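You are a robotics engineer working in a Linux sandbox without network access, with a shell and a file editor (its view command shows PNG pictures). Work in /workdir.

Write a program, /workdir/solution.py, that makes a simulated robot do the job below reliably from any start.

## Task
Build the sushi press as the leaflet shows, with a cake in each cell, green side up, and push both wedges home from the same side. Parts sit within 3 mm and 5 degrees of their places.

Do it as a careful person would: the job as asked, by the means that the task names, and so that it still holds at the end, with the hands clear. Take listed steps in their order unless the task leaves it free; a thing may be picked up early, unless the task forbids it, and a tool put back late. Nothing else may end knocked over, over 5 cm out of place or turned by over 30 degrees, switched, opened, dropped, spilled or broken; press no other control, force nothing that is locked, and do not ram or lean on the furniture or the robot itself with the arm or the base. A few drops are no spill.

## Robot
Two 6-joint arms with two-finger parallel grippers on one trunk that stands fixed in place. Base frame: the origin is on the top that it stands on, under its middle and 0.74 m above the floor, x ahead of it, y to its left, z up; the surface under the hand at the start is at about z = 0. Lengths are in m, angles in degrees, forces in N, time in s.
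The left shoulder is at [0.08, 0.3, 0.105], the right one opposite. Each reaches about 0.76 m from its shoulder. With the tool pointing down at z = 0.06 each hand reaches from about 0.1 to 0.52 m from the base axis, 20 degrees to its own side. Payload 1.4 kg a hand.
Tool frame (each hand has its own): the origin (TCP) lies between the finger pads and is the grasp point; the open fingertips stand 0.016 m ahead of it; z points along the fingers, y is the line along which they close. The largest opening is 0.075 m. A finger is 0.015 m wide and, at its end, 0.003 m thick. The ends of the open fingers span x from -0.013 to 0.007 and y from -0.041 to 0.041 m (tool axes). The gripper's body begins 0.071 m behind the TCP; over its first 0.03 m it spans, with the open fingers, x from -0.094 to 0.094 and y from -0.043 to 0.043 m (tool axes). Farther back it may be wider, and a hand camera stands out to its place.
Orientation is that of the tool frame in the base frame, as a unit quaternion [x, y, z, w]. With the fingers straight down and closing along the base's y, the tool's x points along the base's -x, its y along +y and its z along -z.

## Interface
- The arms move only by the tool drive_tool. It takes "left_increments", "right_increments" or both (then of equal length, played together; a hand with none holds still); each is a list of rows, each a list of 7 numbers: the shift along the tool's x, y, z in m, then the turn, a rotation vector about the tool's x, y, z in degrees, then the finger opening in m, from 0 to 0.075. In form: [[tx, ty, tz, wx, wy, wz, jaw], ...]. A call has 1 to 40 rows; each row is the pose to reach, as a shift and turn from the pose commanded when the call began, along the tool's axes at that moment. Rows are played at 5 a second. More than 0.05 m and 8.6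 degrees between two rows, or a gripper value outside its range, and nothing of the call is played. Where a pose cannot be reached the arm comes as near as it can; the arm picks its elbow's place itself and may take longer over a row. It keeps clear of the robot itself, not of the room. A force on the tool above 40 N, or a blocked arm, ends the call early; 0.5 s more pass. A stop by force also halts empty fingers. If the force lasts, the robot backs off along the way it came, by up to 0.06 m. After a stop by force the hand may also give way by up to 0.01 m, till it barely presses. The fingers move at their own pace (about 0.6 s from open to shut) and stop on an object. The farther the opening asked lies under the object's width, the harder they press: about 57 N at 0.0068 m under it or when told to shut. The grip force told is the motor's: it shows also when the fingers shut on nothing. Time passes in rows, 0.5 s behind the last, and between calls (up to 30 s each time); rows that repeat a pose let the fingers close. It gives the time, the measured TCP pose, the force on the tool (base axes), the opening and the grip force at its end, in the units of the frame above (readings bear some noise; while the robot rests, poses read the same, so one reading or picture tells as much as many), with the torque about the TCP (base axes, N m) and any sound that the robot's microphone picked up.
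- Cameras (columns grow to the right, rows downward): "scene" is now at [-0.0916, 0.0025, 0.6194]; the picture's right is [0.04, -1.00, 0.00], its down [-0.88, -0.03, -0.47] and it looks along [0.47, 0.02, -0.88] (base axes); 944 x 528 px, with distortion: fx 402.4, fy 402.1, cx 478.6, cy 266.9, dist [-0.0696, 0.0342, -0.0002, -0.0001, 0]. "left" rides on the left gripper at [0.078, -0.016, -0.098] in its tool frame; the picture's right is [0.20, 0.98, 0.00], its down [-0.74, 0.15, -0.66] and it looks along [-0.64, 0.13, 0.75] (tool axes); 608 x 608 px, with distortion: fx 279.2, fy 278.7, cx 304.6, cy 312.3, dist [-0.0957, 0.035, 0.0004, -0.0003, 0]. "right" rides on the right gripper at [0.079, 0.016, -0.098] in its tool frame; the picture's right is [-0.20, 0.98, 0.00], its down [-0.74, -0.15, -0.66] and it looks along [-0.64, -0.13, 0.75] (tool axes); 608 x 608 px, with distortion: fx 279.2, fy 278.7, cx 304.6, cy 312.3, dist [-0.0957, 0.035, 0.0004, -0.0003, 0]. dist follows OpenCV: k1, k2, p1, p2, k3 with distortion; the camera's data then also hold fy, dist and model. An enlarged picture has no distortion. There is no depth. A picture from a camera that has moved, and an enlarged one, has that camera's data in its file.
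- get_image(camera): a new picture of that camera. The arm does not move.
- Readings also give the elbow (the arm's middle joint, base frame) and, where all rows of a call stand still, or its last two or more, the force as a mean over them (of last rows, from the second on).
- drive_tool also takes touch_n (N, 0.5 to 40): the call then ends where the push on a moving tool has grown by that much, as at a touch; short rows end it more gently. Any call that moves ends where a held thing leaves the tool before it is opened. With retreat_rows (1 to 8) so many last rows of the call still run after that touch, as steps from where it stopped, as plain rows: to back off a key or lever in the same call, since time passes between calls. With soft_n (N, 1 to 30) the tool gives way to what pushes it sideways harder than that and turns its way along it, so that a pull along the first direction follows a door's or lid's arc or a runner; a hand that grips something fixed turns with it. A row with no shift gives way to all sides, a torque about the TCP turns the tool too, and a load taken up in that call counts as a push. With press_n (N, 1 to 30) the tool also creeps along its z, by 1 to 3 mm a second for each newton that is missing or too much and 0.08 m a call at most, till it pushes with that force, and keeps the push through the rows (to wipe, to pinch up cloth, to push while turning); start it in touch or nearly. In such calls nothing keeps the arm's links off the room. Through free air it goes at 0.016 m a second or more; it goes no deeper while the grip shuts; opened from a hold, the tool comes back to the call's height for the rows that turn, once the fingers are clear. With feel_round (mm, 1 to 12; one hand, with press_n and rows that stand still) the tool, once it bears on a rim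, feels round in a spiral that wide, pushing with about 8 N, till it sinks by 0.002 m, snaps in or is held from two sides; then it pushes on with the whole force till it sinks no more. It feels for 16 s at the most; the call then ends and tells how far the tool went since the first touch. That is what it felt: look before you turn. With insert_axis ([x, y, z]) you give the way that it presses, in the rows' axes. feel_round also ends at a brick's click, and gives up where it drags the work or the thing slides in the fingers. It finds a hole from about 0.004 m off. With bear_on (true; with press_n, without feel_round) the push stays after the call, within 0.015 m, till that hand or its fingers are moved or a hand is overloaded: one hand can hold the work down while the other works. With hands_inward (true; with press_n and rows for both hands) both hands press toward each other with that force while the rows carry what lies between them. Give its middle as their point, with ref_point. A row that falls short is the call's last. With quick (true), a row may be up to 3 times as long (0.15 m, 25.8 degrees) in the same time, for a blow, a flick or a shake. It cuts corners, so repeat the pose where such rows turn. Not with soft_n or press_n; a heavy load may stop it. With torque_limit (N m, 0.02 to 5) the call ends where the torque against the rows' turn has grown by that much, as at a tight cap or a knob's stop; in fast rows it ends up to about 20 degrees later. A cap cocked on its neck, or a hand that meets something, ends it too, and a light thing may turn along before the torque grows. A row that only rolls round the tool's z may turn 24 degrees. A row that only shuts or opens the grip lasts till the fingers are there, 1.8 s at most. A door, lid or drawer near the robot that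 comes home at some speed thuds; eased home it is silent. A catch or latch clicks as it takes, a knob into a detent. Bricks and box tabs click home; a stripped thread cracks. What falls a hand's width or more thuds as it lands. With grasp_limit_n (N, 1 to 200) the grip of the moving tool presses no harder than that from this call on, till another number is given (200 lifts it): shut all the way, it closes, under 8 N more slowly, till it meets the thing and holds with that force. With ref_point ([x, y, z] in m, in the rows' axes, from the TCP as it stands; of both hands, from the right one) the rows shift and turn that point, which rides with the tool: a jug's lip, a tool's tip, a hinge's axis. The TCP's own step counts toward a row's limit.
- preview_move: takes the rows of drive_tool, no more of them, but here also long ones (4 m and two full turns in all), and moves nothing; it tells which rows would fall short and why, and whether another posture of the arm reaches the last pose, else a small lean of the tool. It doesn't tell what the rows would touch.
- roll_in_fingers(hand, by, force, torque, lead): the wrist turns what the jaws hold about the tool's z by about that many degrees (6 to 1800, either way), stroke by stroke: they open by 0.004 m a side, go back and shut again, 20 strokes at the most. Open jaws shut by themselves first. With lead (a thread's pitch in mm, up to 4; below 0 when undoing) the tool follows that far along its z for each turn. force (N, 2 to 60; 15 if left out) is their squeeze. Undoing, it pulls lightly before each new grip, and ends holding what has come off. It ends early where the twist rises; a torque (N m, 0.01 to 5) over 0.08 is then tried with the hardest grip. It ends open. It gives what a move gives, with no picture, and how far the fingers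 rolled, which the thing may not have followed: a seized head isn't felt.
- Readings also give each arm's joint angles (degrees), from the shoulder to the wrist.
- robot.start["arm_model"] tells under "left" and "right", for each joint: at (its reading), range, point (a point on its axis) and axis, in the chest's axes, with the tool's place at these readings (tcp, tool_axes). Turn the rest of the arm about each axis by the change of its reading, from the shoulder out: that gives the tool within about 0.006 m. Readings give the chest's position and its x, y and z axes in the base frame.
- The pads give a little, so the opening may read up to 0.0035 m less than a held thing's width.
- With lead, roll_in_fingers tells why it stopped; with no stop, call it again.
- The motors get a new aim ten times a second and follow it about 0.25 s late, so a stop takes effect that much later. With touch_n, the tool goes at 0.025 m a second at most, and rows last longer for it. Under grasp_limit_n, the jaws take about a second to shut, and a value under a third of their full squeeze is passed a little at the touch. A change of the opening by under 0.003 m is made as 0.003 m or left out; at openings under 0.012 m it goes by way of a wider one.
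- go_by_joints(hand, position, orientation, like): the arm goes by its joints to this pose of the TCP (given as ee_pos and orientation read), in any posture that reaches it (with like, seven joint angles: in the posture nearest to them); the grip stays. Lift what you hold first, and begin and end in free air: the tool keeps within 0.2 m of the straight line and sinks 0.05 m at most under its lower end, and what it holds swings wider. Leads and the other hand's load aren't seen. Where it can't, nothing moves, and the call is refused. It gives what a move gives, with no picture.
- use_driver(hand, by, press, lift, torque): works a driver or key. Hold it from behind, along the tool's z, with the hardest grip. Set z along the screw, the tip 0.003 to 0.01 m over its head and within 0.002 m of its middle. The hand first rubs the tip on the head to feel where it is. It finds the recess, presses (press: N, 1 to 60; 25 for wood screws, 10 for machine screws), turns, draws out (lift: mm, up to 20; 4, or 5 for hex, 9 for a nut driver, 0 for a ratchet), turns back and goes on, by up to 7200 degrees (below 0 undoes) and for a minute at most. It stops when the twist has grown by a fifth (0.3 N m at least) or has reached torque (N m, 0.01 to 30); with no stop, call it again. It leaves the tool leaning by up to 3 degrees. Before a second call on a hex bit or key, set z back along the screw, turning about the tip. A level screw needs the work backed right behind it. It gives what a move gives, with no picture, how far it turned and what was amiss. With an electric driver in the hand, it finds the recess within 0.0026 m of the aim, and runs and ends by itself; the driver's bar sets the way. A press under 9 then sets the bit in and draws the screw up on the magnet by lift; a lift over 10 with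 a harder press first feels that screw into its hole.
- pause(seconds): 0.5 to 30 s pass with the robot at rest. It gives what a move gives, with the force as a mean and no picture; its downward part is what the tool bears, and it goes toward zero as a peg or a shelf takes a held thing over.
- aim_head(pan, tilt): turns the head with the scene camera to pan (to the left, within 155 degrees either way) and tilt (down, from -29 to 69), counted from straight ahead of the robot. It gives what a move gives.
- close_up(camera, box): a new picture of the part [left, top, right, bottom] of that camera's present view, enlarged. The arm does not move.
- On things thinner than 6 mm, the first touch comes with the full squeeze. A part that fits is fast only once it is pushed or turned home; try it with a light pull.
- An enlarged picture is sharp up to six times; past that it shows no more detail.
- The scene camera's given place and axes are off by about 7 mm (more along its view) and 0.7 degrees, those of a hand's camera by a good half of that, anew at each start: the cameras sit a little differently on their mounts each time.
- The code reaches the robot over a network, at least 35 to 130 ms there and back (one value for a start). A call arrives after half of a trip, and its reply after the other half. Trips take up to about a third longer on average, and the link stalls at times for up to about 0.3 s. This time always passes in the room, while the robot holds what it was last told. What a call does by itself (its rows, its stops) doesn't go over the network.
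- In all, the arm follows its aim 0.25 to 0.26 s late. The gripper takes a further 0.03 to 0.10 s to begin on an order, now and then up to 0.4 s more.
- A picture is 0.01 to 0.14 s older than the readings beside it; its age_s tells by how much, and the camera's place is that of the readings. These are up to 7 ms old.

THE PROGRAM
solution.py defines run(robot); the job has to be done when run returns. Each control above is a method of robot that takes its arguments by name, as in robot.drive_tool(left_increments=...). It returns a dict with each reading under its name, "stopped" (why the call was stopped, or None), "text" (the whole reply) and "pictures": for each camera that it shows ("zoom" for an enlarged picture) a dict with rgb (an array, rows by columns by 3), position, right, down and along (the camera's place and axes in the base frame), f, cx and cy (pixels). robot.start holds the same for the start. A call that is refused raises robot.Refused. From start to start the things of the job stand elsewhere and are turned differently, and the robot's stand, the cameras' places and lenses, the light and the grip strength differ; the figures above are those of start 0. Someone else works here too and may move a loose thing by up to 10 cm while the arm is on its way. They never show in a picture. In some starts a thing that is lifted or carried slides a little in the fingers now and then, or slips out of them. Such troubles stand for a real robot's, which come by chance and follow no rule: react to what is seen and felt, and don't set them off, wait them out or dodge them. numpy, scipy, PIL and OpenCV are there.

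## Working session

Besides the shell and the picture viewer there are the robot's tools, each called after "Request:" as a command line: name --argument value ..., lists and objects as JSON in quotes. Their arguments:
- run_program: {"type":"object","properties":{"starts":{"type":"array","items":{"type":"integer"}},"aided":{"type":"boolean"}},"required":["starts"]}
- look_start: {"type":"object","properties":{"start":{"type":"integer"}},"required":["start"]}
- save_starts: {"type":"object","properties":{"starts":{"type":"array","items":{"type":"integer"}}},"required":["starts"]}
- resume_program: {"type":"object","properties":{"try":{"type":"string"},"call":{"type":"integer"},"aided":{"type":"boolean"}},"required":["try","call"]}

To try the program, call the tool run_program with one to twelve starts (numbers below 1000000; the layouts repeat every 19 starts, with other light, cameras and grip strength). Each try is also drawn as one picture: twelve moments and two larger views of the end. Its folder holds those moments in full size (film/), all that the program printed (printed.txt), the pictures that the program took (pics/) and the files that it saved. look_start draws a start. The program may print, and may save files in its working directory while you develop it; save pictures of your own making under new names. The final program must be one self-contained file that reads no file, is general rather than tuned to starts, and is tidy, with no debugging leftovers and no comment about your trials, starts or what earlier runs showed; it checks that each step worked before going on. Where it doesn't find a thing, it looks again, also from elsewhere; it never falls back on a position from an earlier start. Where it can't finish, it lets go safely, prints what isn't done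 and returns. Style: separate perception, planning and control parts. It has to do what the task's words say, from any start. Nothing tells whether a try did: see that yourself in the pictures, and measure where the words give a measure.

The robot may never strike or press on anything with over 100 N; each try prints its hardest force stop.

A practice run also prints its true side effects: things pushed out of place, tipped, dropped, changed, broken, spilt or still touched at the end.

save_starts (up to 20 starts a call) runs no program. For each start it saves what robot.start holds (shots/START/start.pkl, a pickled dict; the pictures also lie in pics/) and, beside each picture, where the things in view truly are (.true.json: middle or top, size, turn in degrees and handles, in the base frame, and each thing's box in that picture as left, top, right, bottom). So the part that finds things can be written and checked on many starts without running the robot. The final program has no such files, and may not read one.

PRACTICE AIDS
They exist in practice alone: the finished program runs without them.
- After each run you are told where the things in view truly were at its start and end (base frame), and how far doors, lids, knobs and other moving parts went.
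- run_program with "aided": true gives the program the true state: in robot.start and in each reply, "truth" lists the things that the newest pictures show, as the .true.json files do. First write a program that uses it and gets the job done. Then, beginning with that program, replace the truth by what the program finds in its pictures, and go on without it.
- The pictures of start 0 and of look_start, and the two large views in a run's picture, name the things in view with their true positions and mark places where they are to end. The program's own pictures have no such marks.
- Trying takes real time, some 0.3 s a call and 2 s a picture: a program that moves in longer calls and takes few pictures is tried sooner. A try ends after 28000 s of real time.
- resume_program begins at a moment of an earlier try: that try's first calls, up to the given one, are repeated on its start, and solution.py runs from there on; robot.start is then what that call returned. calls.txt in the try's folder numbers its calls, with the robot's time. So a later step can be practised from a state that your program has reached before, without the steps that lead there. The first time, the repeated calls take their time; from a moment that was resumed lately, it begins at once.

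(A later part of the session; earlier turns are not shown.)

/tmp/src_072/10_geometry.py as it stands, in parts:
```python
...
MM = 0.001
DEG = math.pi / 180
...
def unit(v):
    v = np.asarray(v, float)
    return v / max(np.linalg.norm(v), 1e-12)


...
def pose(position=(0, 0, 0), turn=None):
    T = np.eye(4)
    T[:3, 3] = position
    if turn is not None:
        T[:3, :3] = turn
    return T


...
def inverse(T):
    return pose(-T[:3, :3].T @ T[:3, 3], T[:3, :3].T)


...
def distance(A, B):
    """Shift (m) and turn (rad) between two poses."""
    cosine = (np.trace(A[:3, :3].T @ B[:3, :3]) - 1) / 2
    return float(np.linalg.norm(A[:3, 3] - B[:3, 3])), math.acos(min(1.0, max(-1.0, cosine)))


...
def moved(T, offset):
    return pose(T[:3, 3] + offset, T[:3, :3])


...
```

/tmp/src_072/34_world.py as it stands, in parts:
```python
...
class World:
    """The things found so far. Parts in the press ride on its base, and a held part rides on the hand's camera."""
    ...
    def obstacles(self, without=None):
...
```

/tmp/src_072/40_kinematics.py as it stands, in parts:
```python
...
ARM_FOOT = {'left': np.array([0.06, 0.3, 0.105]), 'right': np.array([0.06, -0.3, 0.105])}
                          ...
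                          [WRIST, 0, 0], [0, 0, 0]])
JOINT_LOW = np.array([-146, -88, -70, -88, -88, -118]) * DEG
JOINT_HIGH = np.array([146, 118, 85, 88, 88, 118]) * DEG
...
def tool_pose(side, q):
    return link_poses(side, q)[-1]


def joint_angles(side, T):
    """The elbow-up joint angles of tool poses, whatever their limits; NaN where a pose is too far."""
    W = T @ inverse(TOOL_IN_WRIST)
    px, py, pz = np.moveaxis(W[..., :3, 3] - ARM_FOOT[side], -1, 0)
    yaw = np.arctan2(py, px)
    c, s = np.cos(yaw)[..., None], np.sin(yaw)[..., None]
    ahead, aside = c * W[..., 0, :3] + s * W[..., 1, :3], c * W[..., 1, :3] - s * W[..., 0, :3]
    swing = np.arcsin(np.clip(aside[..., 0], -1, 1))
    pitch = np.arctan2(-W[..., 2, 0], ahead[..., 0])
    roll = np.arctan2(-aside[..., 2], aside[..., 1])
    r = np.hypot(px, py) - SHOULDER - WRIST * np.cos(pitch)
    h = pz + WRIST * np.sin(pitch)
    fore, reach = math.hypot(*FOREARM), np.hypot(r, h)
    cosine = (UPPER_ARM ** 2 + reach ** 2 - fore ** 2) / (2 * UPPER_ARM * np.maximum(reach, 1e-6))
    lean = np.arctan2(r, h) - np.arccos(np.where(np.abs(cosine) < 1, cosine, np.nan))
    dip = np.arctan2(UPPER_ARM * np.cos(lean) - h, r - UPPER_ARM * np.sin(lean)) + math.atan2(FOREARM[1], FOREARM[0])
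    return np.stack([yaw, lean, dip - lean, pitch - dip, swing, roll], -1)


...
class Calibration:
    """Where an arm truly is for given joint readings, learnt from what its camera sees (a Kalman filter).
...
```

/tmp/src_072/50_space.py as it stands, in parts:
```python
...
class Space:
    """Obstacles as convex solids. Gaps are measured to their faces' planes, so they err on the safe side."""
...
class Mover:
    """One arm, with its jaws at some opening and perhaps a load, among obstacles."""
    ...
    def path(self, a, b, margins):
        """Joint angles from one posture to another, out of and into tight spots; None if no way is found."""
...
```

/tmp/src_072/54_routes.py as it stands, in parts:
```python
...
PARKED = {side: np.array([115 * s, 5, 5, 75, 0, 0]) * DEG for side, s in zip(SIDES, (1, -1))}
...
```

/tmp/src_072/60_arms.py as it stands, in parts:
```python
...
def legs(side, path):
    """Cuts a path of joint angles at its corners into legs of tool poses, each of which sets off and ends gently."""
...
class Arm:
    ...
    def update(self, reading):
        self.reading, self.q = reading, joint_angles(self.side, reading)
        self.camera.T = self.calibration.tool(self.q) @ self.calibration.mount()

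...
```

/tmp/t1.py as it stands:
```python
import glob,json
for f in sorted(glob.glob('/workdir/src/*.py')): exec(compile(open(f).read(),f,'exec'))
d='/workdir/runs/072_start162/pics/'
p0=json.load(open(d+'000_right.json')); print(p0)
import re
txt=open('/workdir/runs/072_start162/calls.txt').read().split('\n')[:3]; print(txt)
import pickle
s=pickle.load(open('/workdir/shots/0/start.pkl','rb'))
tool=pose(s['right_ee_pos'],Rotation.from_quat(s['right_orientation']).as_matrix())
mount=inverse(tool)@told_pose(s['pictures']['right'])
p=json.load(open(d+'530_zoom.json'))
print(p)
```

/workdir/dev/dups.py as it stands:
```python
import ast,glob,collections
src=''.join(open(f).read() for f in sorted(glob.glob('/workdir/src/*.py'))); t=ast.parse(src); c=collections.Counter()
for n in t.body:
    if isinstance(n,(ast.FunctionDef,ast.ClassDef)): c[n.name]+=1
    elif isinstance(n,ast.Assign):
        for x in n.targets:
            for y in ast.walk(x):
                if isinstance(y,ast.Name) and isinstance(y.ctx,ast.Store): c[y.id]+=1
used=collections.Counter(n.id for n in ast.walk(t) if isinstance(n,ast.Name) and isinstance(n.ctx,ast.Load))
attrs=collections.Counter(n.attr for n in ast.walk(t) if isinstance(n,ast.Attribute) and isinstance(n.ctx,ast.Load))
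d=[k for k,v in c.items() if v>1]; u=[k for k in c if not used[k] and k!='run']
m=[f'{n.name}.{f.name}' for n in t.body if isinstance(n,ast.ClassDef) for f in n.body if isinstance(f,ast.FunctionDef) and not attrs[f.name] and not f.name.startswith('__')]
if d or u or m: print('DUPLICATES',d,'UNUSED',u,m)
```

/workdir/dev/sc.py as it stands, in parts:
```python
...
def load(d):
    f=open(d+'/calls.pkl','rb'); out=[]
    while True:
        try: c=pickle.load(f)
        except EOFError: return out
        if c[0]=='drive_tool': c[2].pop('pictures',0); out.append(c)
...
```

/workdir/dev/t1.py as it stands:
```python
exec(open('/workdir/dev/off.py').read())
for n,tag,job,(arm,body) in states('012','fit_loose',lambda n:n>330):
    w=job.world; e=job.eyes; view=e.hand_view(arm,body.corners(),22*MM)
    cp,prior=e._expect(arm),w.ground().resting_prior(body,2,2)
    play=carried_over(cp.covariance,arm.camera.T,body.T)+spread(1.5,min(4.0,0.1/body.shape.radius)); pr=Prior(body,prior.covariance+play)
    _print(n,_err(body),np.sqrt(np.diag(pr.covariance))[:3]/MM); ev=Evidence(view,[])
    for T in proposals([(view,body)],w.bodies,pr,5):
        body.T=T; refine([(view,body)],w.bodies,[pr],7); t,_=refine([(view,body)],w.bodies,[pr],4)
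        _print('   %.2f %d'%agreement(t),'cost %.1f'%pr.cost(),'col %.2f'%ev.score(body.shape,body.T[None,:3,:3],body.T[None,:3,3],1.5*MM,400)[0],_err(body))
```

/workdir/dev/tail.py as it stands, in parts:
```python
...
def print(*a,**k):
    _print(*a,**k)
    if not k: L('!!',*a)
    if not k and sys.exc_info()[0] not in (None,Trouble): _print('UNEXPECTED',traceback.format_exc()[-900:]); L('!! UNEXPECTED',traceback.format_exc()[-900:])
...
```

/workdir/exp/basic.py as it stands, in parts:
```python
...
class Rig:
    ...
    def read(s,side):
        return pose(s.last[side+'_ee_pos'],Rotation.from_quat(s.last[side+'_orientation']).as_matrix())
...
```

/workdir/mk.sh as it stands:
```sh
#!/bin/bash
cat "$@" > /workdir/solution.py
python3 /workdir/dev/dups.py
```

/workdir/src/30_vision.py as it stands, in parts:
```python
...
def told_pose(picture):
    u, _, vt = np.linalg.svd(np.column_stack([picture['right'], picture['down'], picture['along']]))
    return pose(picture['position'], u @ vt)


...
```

```bash
cd /workdir && cat src/50_space.py; sed -n 1,200p src/54_routes.py
```

```text
# ======================================================================================
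# Planning: clearance and paths
# ======================================================================================
SIGHT = 30 * MM
CARRY_HEIGHT = 60 * MM
VIEWPOINT_DRAWS = np.random.default_rng(2)


class Cloud:
    """Points that ride on a moving frame, the room that they need, and a ball round them."""

    def __init__(self, points, room=0.0):
        self.points, self.room = np.asarray(points, np.float32), room
        self.centre = (self.points.min(0) + self.points.max(0)) / 2
        self.radius = float(np.linalg.norm(self.points - self.centre, axis=1).max())


FINGER_CLOUDS = {sign: [Cloud(skin(shape.solids[:1], 4 * MM)), Cloud(skin(shape.solids[1:], 8 * MM), 1.5 * MM)]
                 for sign, shape in FINGERS.items()}
PALM_CLOUD, CAMERA_CLOUD = Cloud(skin(PALM.solids, 12 * MM), 3 * MM), Cloud(skin(CAMERA_BODY.solids, 8 * MM), 4 * MM)
LINK_CLOUDS = {k: Cloud(skin(shape.solids, 25 * MM), 6 * MM) for k, shape in LINKS.items() if k >= 2}


class Space:
    """Obstacles as convex solids. Gaps are measured to their faces' planes, so they err on the safe side."""

    def __init__(self, nodes):
        most = max(node.shape.planes.shape[1] for node in nodes)
        stack = []
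        for node in nodes:
            planes = node.shape.planes @ inverse(node.T)
            stack.append(np.concatenate([planes] + [planes[:, :1]] * (most - planes.shape[1]), 1))
        self.planes = np.concatenate(stack).transpose(1, 0, 2).astype(np.float32)

    def gap(self, clouds):
        """The least gap to clouds given as (pose, cloud), up to SIGHT."""
        centres = np.array([T[:3, :3] @ cloud.centre + T[:3, 3] for T, cloud in clouds], np.float32)
        rough = (self.planes[..., :3] @ centres.T + self.planes[..., 3:]).max(0)
        least = SIGHT
        for (T, cloud), gaps in zip(clouds, rough.T):
            near = np.nonzero(gaps < cloud.radius + cloud.room + least)[0]
            if len(near):
                planes = self.planes[:, near] @ T.astype(np.float32)
                least = min(least,
                            float((planes[..., :3] @ cloud.points.T + planes[..., 3:]).max(0).min()) - cloud.room)
        return least


def hand_frames(T, jaw, mount):
    """Poses of the two fingers, the palm and the camera."""
    return T @ shift(y=jaw / 2), T @ shift(y=-jaw / 2), T, T @ mount


def hand_nodes(T, jaw, mount):
    return [Node(*pair) for pair in zip(hand_frames(T, jaw, mount), (FINGERS[1], FINGERS[-1], PALM, CAMERA_BODY))]


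def hand_clouds(T, jaw, mount):
    plus, minus, palm, camera = hand_frames(T, jaw, mount)
    return ([(plus, c) for c in FINGER_CLOUDS[1]] + [(minus, c) for c in FINGER_CLOUDS[-1]]
            + [(palm, PALM_CLOUD), (camera, CAMERA_CLOUD)])


def lowest(clouds):
    return min(float((cloud.points @ T[2, :3]).min() + T[2, 3]) for T, cloud in clouds)


# The robot keeps the fingers this much further from the arm's own foot than the rest of the hand.
FINGER_MARGIN = 7.5 * MM
OWN_LINKS = {k: Space([Node(np.eye(4), LINKS[k])]) for k in (0, 1)}
OWN_LINKS[2] = Space([Node(np.eye(4), Shape([block((-40, 190), both(45), (0, 95))]))])


class Mover:
    """One arm, with its jaws at some opening and perhaps a load, among obstacles."""

    def __init__(self, calibration, space, jaw, load=None):
        self.calibration, self.space, self.jaw, self.load = calibration, space, jaw, load
        self.mount = calibration.mount()

    def clouds(self, T):
        carried = [(T @ self.load[0], self.load[1])] if self.load else []
        return hand_clouds(T, self.jaw, self.mount) + carried

    def measure(self, q, sag=0.0):
        """The least gap to the obstacles, with the load lower by `sag`; that to the arm itself; the least height."""
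        links = self.calibration.links(q)
        clouds = self.clouds(links[-1])
        sagged = [(moved(clouds[-1][0], -sag * Z), self.load[1])] if self.load and sag else []
        gap = self.space.gap(clouds + sagged + [(links[k], cloud) for k, cloud in LINK_CLOUDS.items()])
        own = OWN_LINKS[0].gap([(inverse(links[0]) @ T, cloud) for T, cloud in clouds[:4]]) - FINGER_MARGIN
        for k, space in OWN_LINKS.items():
            back = inverse(links[k])
            own = min(own, space.gap([(back @ T, cloud) for T, cloud in clouds]))
        return gap, own, lowest(clouds)

    def gap(self, q, spare=0.5 * DEG):
        """The least gap in a posture. That to the arm itself counts less, as the robot keeps its own margin there."""
        if joint_margin(q) < spare:
            return -1.0
        gap, own, _ = self.measure(q)
        return min(gap, own / 3 + 1 * MM)

    def is_free(self, q, margin):
        """Whether a posture is fit for travel: well above the table, with room all round and more under a load."""
        if joint_margin(q) < 1.5 * DEG:
            return False
        gap, own, height = self.measure(q, 1.8 * margin)
        return gap >= margin and own >= min(margin, 9 * MM) and height >= CARRY_HEIGHT

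    def straight(self, A, B, step=8 * MM):
        """Joint angles along the tool's straight way; None where they would have to leap."""
        qs = self.calibration.rough_joints(np.array([A] + line(A, B, step, 3 * DEG)))
        return qs if np.abs(np.diff(qs, axis=0)).max() < 15 * DEG else None

    def way_out(self, q, margin):
        """A short straight way from a tight spot into free air, as joint angles; None if there is none."""
        if self.is_free(q, margin):
            return [q]
        T = self.calibration.links(q)[-1]
        home = unit((ARM_FOOT[self.calibration.side] - T[:3, 3]) * (1, 1, 0))
        spare = min(joint_margin(q) - 1 * DEG, 0.5 * DEG)
        tight = min(self.gap(q, spare) - 0.7 * MM, 4 * MM)
        options = [(up + 0.8 * abs(back) + 0.9 * abs(front) + 0.0012 * lean, up, back, front, lean)
                   for up in (0, 0.015, 0.03, 0.05, 0.075, 0.1) for back in (0, 0.03, 0.07, 0.12, -0.04)
                   for front in (0, 0.04, 0.09, -0.05) for lean in (0, 12, 25)]
        for _, up, back, front, lean in sorted(options)[1:]:
            end = pose(T[:3, 3] + up * Z + back * home - front * X,
                       rotation(np.cross(Z, home) * lean * DEG) @ T[:3, :3])
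            if self.is_free(self.calibration.rough_joints(end), margin):
                qs = self.straight(T, end)
                if qs is not None and all(self.gap(step, spare) >= tight for step in qs[1:]):
                    return [q] + list(qs[1:])
        return None

    def sweeps_free(self, a, b, margin):
        count = math.ceil(travel(a, b) / (1.6 * margin))
        order = sorted(range(1, count), key=lambda i: -(i & -i))
        return all(self.is_free(a + (b - a) * i / count, margin) for i in order)

    def connect(self, a, b, margin, tries=400):
        """A path between two free postures: straight in the joints, else by two random trees; shortened."""
        if self.sweeps_free(a, b, margin):
            return [a, b]
        rng = np.random.default_rng(1)
        trees = [[(a, None)], [(b, None)]]
        for attempt in range(tries):
            grown, other = trees[attempt % 2], trees[1 - attempt % 2]
            width = min(1.0, 0.3 + attempt / 60) * np.array([25, 30, 30, 35, 30, 40]) * DEG
            goal = a + (b - a) * rng.random() + rng.normal(size=6) * width - np.array([0, 12, 0, 10, 0, 0]) * DEG
            goal = np.clip(goal, JOINT_LOW + 3 * DEG, JOINT_HIGH - 3 * DEG)
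            near = min(grown, key=lambda node: travel(node[0], goal))
            goal = near[0] + (goal - near[0]) * min(1.0, 0.25 / travel(near[0], goal))
            if not (self.is_free(goal, margin) and self.sweeps_free(near[0], goal, margin)):
                continue
            grown.append((goal, near))
            for mate in sorted(other, key=lambda node: travel(node[0], goal))[:2]:
                if self.sweeps_free(goal, mate[0], margin):
                    path = branch(grown[-1])[::-1] + branch(mate)
                    return self.shorten(path if attempt % 2 == 0 else path[::-1], margin, rng)
        return None

    def shorten(self, path, margin, rng):
        for _ in range(25):
            i, j = sorted(rng.choice(len(path) - 1, 2, replace=False))
            a, b = (path[k] + (path[k + 1] - path[k]) * rng.random() for k in (i, j))
            if self.sweeps_free(a, b, margin):
                path = path[:i + 1] + [a, b] + path[j + 1:]
        return path

    def path(self, a, b, margins):
        """Joint angles from one posture to another, out of and into tight spots; None if no way is found."""
        for margin in margins:
            leave, enter = self.way_out(a, margin), self.way_out(b, margin)
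            middle = leave and enter and self.connect(leave[-1], enter[-1], margin)
            if middle:
                return leave[:-1] + middle + enter[-2::-1]
        return None

    def viewpoints(self, target, reaches, hiders, count):
        """Free postures in which the hand's camera sees a point, above the fingers in its picture."""
        angles = VIEWPOINT_DRAWS.uniform((-180, 125, -180), (180, 178, 180), (3000, 3))
        cameras = np.tile(np.eye(4), (len(angles), 1, 1))
        cameras[:, :3, :3] = Rotation.from_euler('ZYZ', angles, degrees=True).as_matrix()
        cameras[:, :3, 3] = target - cameras[:, :3, 2] * VIEWPOINT_DRAWS.uniform(*reaches, (len(angles), 1))
        qs = self.calibration.rough_joints(cameras @ turn(X, -20 * DEG) @ inverse(self.mount))
        fit = joint_margin(qs) > 6 * DEG
        good = (q for q, T in zip(qs[fit], cameras[fit])
                if in_sight(T[:3, 3], target[None], hiders, 0.0)[0] and self.is_free(q, 26 * MM))
        return list(itertools.islice(good, count))


def travel(a, b):
    """About how far the hand's farthest point goes between two postures."""
    return float(np.linalg.norm((b - a) * (0.5, 0.45, 0.4, 0.27, 0.2, 0.16))) + 1e-9


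def branch(node):
    return [node[0]] + (branch(node[1]) if node[1] else [])


# ======================================================================================
# Planning: the route of a part into its slot
# ======================================================================================
PARKED = {side: np.array([115 * s, 5, 5, 75, 0, 0]) * DEG for side, s in zip(SIDES, (1, -1))}
TIGHTEST, LOWEST, STEEPEST, FIRST_LIFT, RELAY_PRICE = 0.8 * MM, 1.3 * MM, 62 * DEG, 15 * MM, 4.0
TAKING_CLEARANCES = (1.3, 2.5, 4, 6, 9, 13)
CAMERA_CORNERS = MM * np.array([(x, y, z) for x, z in ((103, -81), (122, -104)) for y in (-40, 40)])
HAND_CORNERS = np.vstack([FINGERS[1].corners, FINGERS[-1].corners, PALM.corners, CAMERA_CORNERS])


def arm_nodes(calibration, q, jaw):
    links = calibration.links(q)
    return [Node(links[k], shape) for k, shape in LINKS.items()] + hand_nodes(links[-1], jaw, calibration.mount())


def tightness(gap):
    return 3 * max(0.0, 1 - gap / (6 * MM)) ** 2 if gap >= TIGHTEST else math.inf


def hand_bottom(T):
    return (T[..., 2, :3] @ HAND_CORNERS.T).min(-1) + T[..., 2, 3]


def strain(calibration, poses, *shifts):
    """A price for tool poses, and the same shifted, by their lean and how near they bring the joints to their ends."""
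    lean = np.arccos(np.clip(-poses[:, 2, 2], -1, 1))
    price, upright = np.full(len(poses), np.inf), lean < STEEPEST
    margin = np.min([joint_margin(calibration.rough_joints(pose(offset) @ poses[upright]))
                     for offset in (np.zeros(3),) + shifts], axis=0)
    price[upright] = np.where(margin > 2.5 * DEG, np.maximum(10 * DEG - margin, 0) / (4 * DEG), np.inf)
    return price + (lean / (50 * DEG)) ** 2


def finite_order(prices):
    order = np.argsort(prices, kind='stable')
    return order[np.isfinite(prices[order])]


def cheapest(*routes):
    return min(routes, key=lambda route: route[0])


class Visit:
    """A stop of a hand at a part: the part's pose, the jaws' opening, and the shift that takes the open hand clear.

    In a slot it has a `drop`; where the other hand takes the part over, that hand's visit is the `taker`.
    """

    def __init__(self, side, grip, part, jaw, away, cost):
        self.side, self.grip, self.part, self.jaw, self.away, self.cost = side, grip, part, jaw, away, cost
        self.T, self.drop, self.taker = part @ grip.T, None, None


class Router:
    """Chooses the arm and the grip that bring one part into a slot, if need be by way of a rest on the table."""

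    def __init__(self, world, calibrations, body, slot):
        self.world, self.calibrations, self.body, self.slot = world, calibrations, body, slot
        self.grips, self.grip_poses = grips_of(body.kind)
        self.grip_costs = np.array([grip.cost for grip in self.grips])
        for T in body.failed_grips:
            self.grip_costs += 3 * np.exp(-np.linalg.norm((self.grip_poses - T) @ PAD[:, 3], axis=1) / (12 * MM))
            self.grip_costs += (self.grip_poses[:, :3, :3] * T[:3, :3]).sum(1).min(1) > math.cos(35 * DEG)
        obstacles = world.obstacles(without=body)
        self.spaces = {side: Space(obstacles + arm_nodes(calibrations[other], PARKED[other], WIDEST))
                       for side, other in OTHER_SIDE.items()}
        self.way = world.base.T[:3, :3] @ slot.way
        places, out = slot.poses(world.base, slot.drops[0]), (slot.clear - slot.drops[0]) * self.way
        self.seat_strains = {side: np.min([strain(calibrations[side], T @ self.grip_poses, out) for T in places], 0)
                             for side in SIDES}
        self.seats, self.onwards = {}, {}

    def visit(self, side, grip, part, clearances, taking=False):
        """The best way for the open hand to and from a part, or None. A hand that takes it must keep clear of it."""
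        calibration, T, options = self.calibrations[side], part @ grip.T, []
        q = calibration.rough_joints(T)
        for clearance in clearances:
            jaw = min(grip.width + 2 * clearance * MM, WIDEST)
            own = grip.own_gap(jaw, calibration.mount())
            if own < (TIGHTEST if taking else -1 * MM):
                continue
            mover = Mover(calibration, self.spaces[side], jaw)
            gap = mover.gap(q)
            if gap < TIGHTEST:
                break
            price = (1.0 if taking else 0.4) * tightness(max(own, TIGHTEST)) + max(TIGHTEST - own, 0) / MM
            options.append((price + tightness(gap) - 0.01 * clearance, price, gap, mover))
            if own > 8 * MM:
                break
        if not options:
            return None
        _, price, gap, mover = min(options, key=lambda option: option[0])
        height = max(apply(part, self.body.shape.corners)[:, 2].max() - hand_bottom(T) + 12 * MM, 25 * MM)
        best = None
        for away in (height * Z, min(height / -T[2, 2], 70 * MM) * -T[:3, 2]):
            least = min(gap, *(mover.gap(calibration.rough_joints(moved(T, share * away))) for share in (1, 0.6, 0.3)))
            if price + tightness(least) < (best.cost - 0.2 if best else math.inf):
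                best = Visit(side, grip, part, mover.jaw, away, price + tightness(least))
            if least > gap - 0.5 * MM:
                break
        return best

    def take(self, side, grip, part):
        return self.visit(side, grip, part, TAKING_CLEARANCES, taking=True)

    def _poor_view(self, side, grip, part):
        """A price for seeing a cake in its cell from low down or past a post, which blurs how far off it is."""
        if self.body.kind != 'cake':
            return 0.0
        eye, shape = (part @ grip.T @ self.calibrations[side].mount())[:3, 3], SHAPES['cake']
        height = math.asin(unit(eye - apply(part, shape.centre))[2])
        hidden = 1 - in_sight(eye, apply(part, shape.face_points[:100]), [self.world.base], 0.0).mean()
        return min(max(38 * DEG - height, 0) / DEG, 12) + 5 * max(hidden - 0.2, 0)

    def seat(self, side, grip, like=None):
        """The best way to let the part go in its slot, priced with the arm's strain; None if there is none.

        With `like`, only the way round that this pose has is thought of.
        """
        if (side, grip) not in self.seats:
            calibration, slot, best = self.calibrations[side], self.slot, None
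            shut = Mover(calibration, self.spaces[side], grip.width)
            for drop in slot.drops:
                for part in slot.poses(self.world.base, drop):
                    if like is not None and distance(part, like)[1] > 45 * DEG:
                        continue
                    T, out = part @ grip.T, (slot.clear - drop) * self.way
                    price = strain(calibration, T[None], out)[0] + (drop - slot.drops[0]) / (5 * MM)
                    price += self._poor_view(side, grip, part) if price < math.inf else 0.0
                    visit = price < (best.cost if best else math.inf) and self.visit(side, grip, part, (1.8, 3, 5))
                    if visit:
                        coming = min(shut.gap(calibration.rough_joints(moved(T, share * out))) for share in (1, 0.5))
                        visit.cost, visit.drop = visit.cost + price + tightness(coming + 1 * MM), drop
                        best = visit if visit.cost < (best.cost if best else math.inf) else best
            self.seats[side, grip] = best
        return self.seats[side, grip]

    def take_strains(self, side, part):
        poses = part @ self.grip_poses
        above = hand_bottom(poses) > apply(part, self.body.shape.corners)[:, 2].min()
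        return np.where(above, strain(self.calibrations[side], poses, FIRST_LIFT * Z) + self.grip_costs, np.inf)

    def direct(self, part, patience=60):
        """The price and the first visit of the best route with no rest between."""
        rough = np.array([self.take_strains(side, part) for side in SIDES])
        total = rough + [self.seat_strains[side] for side in SIDES]
        best, chosen = math.inf, None
        for k, i in zip(*np.unravel_index(finite_order(total.ravel()), total.shape)):
            if total[k, i] > best - 0.5 or patience < 0:
                break
            patience -= 1 if chosen else 0.1
            take = self.take(SIDES[k], self.grips[i], part)
            seat = take and total[k, i] + take.cost < best and self.seat(SIDES[k], self.grips[i])
            if seat and rough[k, i] + take.cost + seat.cost < best:
                best, chosen = rough[k, i] + take.cost + seat.cost, take
        return best, chosen

    def _room(self, points):
        """How far points are from everything on the table."""
        cell, corner = 5 * MM, self.world.zone()[:, 0]
        free = np.zeros(np.ceil(np.ptp(self.world.zone(), axis=1) / cell).astype(int), np.uint8)
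        free[1:-1, 1:-1] = 1
        feet = [Node(pose(foot), LINKS[0]) for foot in ARM_FOOT.values()]
        for node in self.world.obstacles(without=self.body)[1:] + feet:
            for solid in node.shape.solids:
                outline = np.round((apply(node.T, solid.corners)[:, :2] - corner) / cell).astype(np.int32)
                cv2.fillConvexPoly(free, cv2.convexHull(np.ascontiguousarray(outline[:, ::-1])), 0)
        cells = np.clip(np.round((points[..., :2] - corner) / cell).astype(int), 0, np.array(free.shape) - 1)
        return cv2.distanceTransform(free, cv2.DIST_L2, 3)[cells[..., 0], cells[..., 1]] * cell

    def relays(self):
        """Poses in which the part could rest on the bare table, their prices, and guesses at the prices onward."""
        shape, (low, high) = self.body.shape, self.world.zone()[1]
        spots = [(x, y, 0) for x in np.arange(0.09, 0.5, 0.035) for y in np.arange(low + 0.12, high - 0.1, 0.05)]
        places = np.array([pose(spot) @ turn(Z, yaw) for spot in spots for yaw in np.arange(0, 360, 30) * DEG])
        poses, prices, onwards = [], [], []
        for rest, turns in RESTS[self.body.kind]:
            T = lying(self.body.kind, rest)
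            size = np.ptp(apply(T, shape.corners), axis=0)
            outline = apply(T, shape.face_points[:60]) @ np.swapaxes(places[:, :3, :3], 1, 2) + places[:, None, :3, 3]
            room = self._room(outline).min(1)
            here, room = places[room > 18 * MM] @ T, room[room > 18 * MM]
            onward = self._onward_guess(T, here)
            remote = np.linalg.norm(here[:, :2, 3] - (0.19, self.world.home[1] / 2), axis=1)
            stranded = 16 + 10 * turns + 15 * remote
            for flip in symmetries(self.body.kind):
                poses.append(here @ flip)
                prices.append(RELAY_PRICE + 0.25 * size[2] / size[:2].min()
                              + 2 * np.maximum(1 - room / (45 * MM), 0) + 3 * remote)
                onwards.append(np.minimum(onward, stranded))
        poses, prices = np.concatenate(poses), np.concatenate(prices)
        for T in self.body.rested:
            alike = np.abs((poses[:, :3, :3] * T[:3, :3]).sum(1)).min(1) > math.cos(40 * DEG)
            prices = prices + 8 * (alike & (np.linalg.norm(poses[:, :3, 3] - T[:3, 3], axis=1) < 0.08))
        return poses, prices, np.concatenate(onwards)

    def _onward_guess(self, rest, parts):
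```

```bash
cd /workdir && cat >> /tmp/t1.py <<'EOF'
np.set_printoptions(precision=4,suppress=True)
for n in (523,524,530):
    p=json.load(open(d+'%d_zoom.json'%n))
    T=told_pose(p)@inverse(mount)
    print(n,T[:3,3],T[:3,2],joint_angles('right',T)/DEG)
    for back in (0.5,1,2,3,5):
        print('   back',back,joint_angles('right',moved(T,-back*MM*unit((T[:3,3]-ARM_FOOT['right'])*(1,1,0))))/DEG)
EOF
python /tmp/t1.py | tail -18; python - <<'EOF'
import pickle
s=pickle.load(open('/workdir/shots/0/start.pkl','rb'))
print([ (j['range']) for j in s['arm_model']['right']['joints']] if 'joints' in s['arm_model']['right'] else s['arm_model']['right'])
EOF
```

```text
523 [ 0.503  -0.6132  0.0484] [ 0.243   0.1284 -0.9615] [-44.2892  67.3382 -68.1047  85.7584  15.1667 101.2067]
   back 0.5 [-44.2979  66.6639 -66.7603  85.0907  15.1674 101.1976]
   back 1 [-44.3067  66.0717 -65.584   84.509   15.1682 101.1886]
   back 2 [-44.3243  65.0448 -63.5541  83.5106  15.1697 101.1704]
   back 3 [-44.342   64.1558 -61.8064  82.6567  15.1713 101.1522]
   back 5 [-44.3775  62.6303 -58.8283  81.2138  15.1743 101.1155]
524 [-0.0243 -0.0469  0.5189] [ 0.9045 -0.3106 -0.2924] [129.722       nan      nan      nan -29.8148 -21.8189]
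   back 0.5 [129.7487      nan      nan      nan -29.7897 -21.8086]
   back 1 [129.7754      nan      nan      nan -29.7645 -21.7982]
   back 2 [129.8291      nan      nan      nan -29.714  -21.7774]
   back 3 [129.883       nan      nan      nan -29.6632 -21.7565]
   back 5 [129.9916      nan      nan      nan -29.561  -21.7145]
530 [ 0.5138 -0.6184  0.0524] [ 0.2768  0.0985 -0.9559] [-43.9067      nan      nan      nan  15.2443 101.7202]
   back 0.5 [-43.9152  69.0689 -72.1168  85.2384  15.2454 101.7115]
   back 1 [-43.9237  67.9506 -69.8642  84.1064  15.2466 101.7027]
   back 2 [-43.9408  66.4479 -66.8613  82.6108  15.2489 101.6852]
   back 3 [-43.9579  65.3119 -64.6089  81.4991  15.2512 101.6675]
   back 5 [-43.9925  63.5141 -61.0752  79.7726  15.2559 101.6321]
{'at': [0.19, 24.89, 0.0, 72.8, 82.45, 89.94, 0.38], 'range': [[-148.0, 173.0], [-88.0, 118.0], [0.0, 0.0], [2.0, 175.0], [-88.0, 88.0], [2.0, 178.0], [-118.0, 118.0]], 'point': [[0.06, -0.3, -0.0409], [0.08, -0.2999, 0.0], [0.08, -0.2999, 0.0], [0.1911, -0.2995, 0.2395], [0.442, -0.2987, 0.2662], [0.4813, -0.2986, 0.1921], [0.4417, -0.2987, 0.1569]], 'axis': [[0.0, 0.0, 1.0], [-0.0034, 1.0, 0.0], [0.0, 0.0, 0.0], [-0.0034, 1.0, 0.0], [-0.0034, 1.0, 0.0], [-1.0, -0.0034, 0.0025], [-0.0025, 0.0011, -1.0]], 'slides': [False, False, False, False, False, False, False], 'tcp': [0.3974, -0.2984, 0.026], 'tool_axes': [[-1.0, 0.0033, 0.0025], [0.0033, 1.0, 0.0011], [-0.0025, 0.0011, -1.0]]}
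```

```bash
cd /workdir && cat dev/ed.py | head -20; python - <<'EOF'
import re
def sub(f,a,b):
    s=open(f).read(); assert s.count(a)==1,(a,s.count(a)); open(f,'w').write(s.replace(a,b))
f='/workdir/src/40_kinematics.py'
sub(f,'''def joint_angles(side, T):
    """The elbow-up joint angles of tool poses, whatever their limits; NaN where a pose is too far."""
''','''def joint_angles(side, T, read=False):
    """The elbow-up joint angles of tool poses, whatever their limits; NaN where a pose is too far.

    A pose that was read may lie too far by its noise, and then counts as that of the all but straight arm.
    """
''')
sub(f,'''    lean = np.arctan2(r, h) - np.arccos(np.where(np.abs(cosine) < 1, cosine, np.nan))
''','''    cosine = np.clip(cosine, -1, math.cos(3 * DEG)) if read else np.where(np.abs(cosine) < 1, cosine, np.nan)
    lean = np.arctan2(r, h) - np.arccos(cosine)
''')
sub(f,'[-146, -88, -70, -88, -88, -118]','[-146, -88, -66, -88, -88, -118]')
sub('/workdir/src/60_arms.py','joint_angles(self.side, reading)','joint_angles(self.side, reading, read=True)')
EOF
cat > /tmp/t2.py <<'EOF'
import glob,json,pickle
for f in sorted(glob.glob('/workdir/src/*.py')): exec(compile(open(f).read(),f,'exec'))
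np.set_printoptions(precision=2,suppress=True)
d='/workdir/runs/072_start162/pics/'
s=pickle.load(open('/workdir/shots/0/start.pkl','rb'))
tool=pose(s['right_ee_pos'],Rotation.from_quat(s['right_orientation']).as_matrix())
mount=inverse(tool)@told_pose(s['pictures']['right'])
T0=told_pose(json.load(open(d+'530_zoom.json')))@inverse(mount)
rng=np.random.default_rng(0)
for k in range(12):
    T=moved(T0,k%3*MM*unit((T0[:3,3]-ARM_FOOT['right'])*(1,1,0)))
    q=joint_angles('right',T,read=True)
    c=Calibration('right',mount); c.state=rng.normal(size=21)*c.DEVIATIONS*(k>2)
    w=World(); w.home=np.array([0.3,-0.05,0])
    m=Mover(c,Space(w.obstacles()),0.04)
    p=m.path(q,PARKED['right'],(10*MM,5*MM))
    print(q/DEG,'miss %.2f'%(distance(tool_pose('right',q),T)[0]/MM),'elbow err %.1f'%(c.state[2]/DEG),'path',p and len(p), p and sum(len(l) for l in legs('right',p)))
EOF
python /tmp/t2.py
```

```text
def sub(path,*pairs):
    path=path if path[0]=='/' else '/workdir/'+path; s=open(path).read()
    for a,b in zip(pairs[::2],pairs[1::2]):
        assert s.count(a)==1,(path,s.count(a),a)
        s=s.replace(a,b)
    open(path,'w').write(s)
def between(path,a,b,new):
    path=path if path[0]=='/' else '/workdir/'+path; s=open(path).read(); i=s.index(a); j=s.index(b,i) if b else len(s)
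    open(path,'w').write(s[:i]+new+s[j:])
[-43.91  68.1  -70.11  84.2   15.24 101.72] miss 0.87 elbow err 0.0 path 32 39
[-43.89  68.14 -70.12  84.17  15.24 101.74] miss 1.80 elbow err 0.0 path 28 38
[-43.87  68.17 -70.13  84.14  15.24 101.75] miss 2.73 elbow err 0.0 path 28 38
[-43.91  68.1  -70.11  84.2   15.24 101.72] miss 0.87 elbow err -0.4 path 32 37
[-43.89  68.14 -70.12  84.17  15.24 101.74] miss 1.80 elbow err 0.9 path 28 41
[-43.87  68.17 -70.13  84.14  15.24 101.75] miss 2.73 elbow err 1.0 path 28 39
[-43.91  68.1  -70.11  84.2   15.24 101.72] miss 0.87 elbow err -0.9 path 29 38
[-43.89  68.14 -70.12  84.17  15.24 101.74] miss 1.80 elbow err 1.7 path 28 38
[-43.87  68.17 -70.13  84.14  15.24 101.75] miss 2.73 elbow err 1.7 path 29 46
[-43.91  68.1  -70.11  84.2   15.24 101.72] miss 0.87 elbow err -2.1 path 27 45
[-43.89  68.14 -70.12  84.17  15.24 101.74] miss 1.80 elbow err -1.3 path 30 38
[-43.87  68.17 -70.13  84.14  15.24 101.75] miss 2.73 elbow err 2.5 path 35 37
```

```bash
cd /workdir && ./mk.sh src/*.py && python -c "import ast;ast.parse(open('solution.py').read())" && awk 'length>120' solution.py | wc -l && diff final_072.txt solution.py; cp solution.py final_073.txt; rm -rf /tmp/src_073; cp -r src /tmp/src_073
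```

```text
0
1772c1772
< JOINT_LOW = np.array([-146, -88, -70, -88, -88, -118]) * DEG
---
> JOINT_LOW = np.array([-146, -88, -66, -88, -88, -118]) * DEG
1789,1790c1789,1793
< def joint_angles(side, T):
<     """The elbow-up joint angles of tool poses, whatever their limits; NaN where a pose is too far."""
---
> def joint_angles(side, T, read=False):
>     """The elbow-up joint angles of tool poses, whatever their limits; NaN where a pose is too far.
> 
>     A pose that was read may lie too far by its noise, and then counts as that of the all but straight arm.
>     """
1803c1806,1807
<     lean = np.arctan2(r, h) - np.arccos(np.where(np.abs(cosine) < 1, cosine, np.nan))
---
>     cosine = np.clip(cosine, -1, math.cos(3 * DEG)) if read else np.where(np.abs(cosine) < 1, cosine, np.nan)
>     lean = np.arctan2(r, h) - np.arccos(cosine)
2724c2728
<         self.reading, self.q = reading, joint_angles(self.side, reading)
---
>         self.reading, self.q = reading, joint_angles(self.side, reading, read=True)
```

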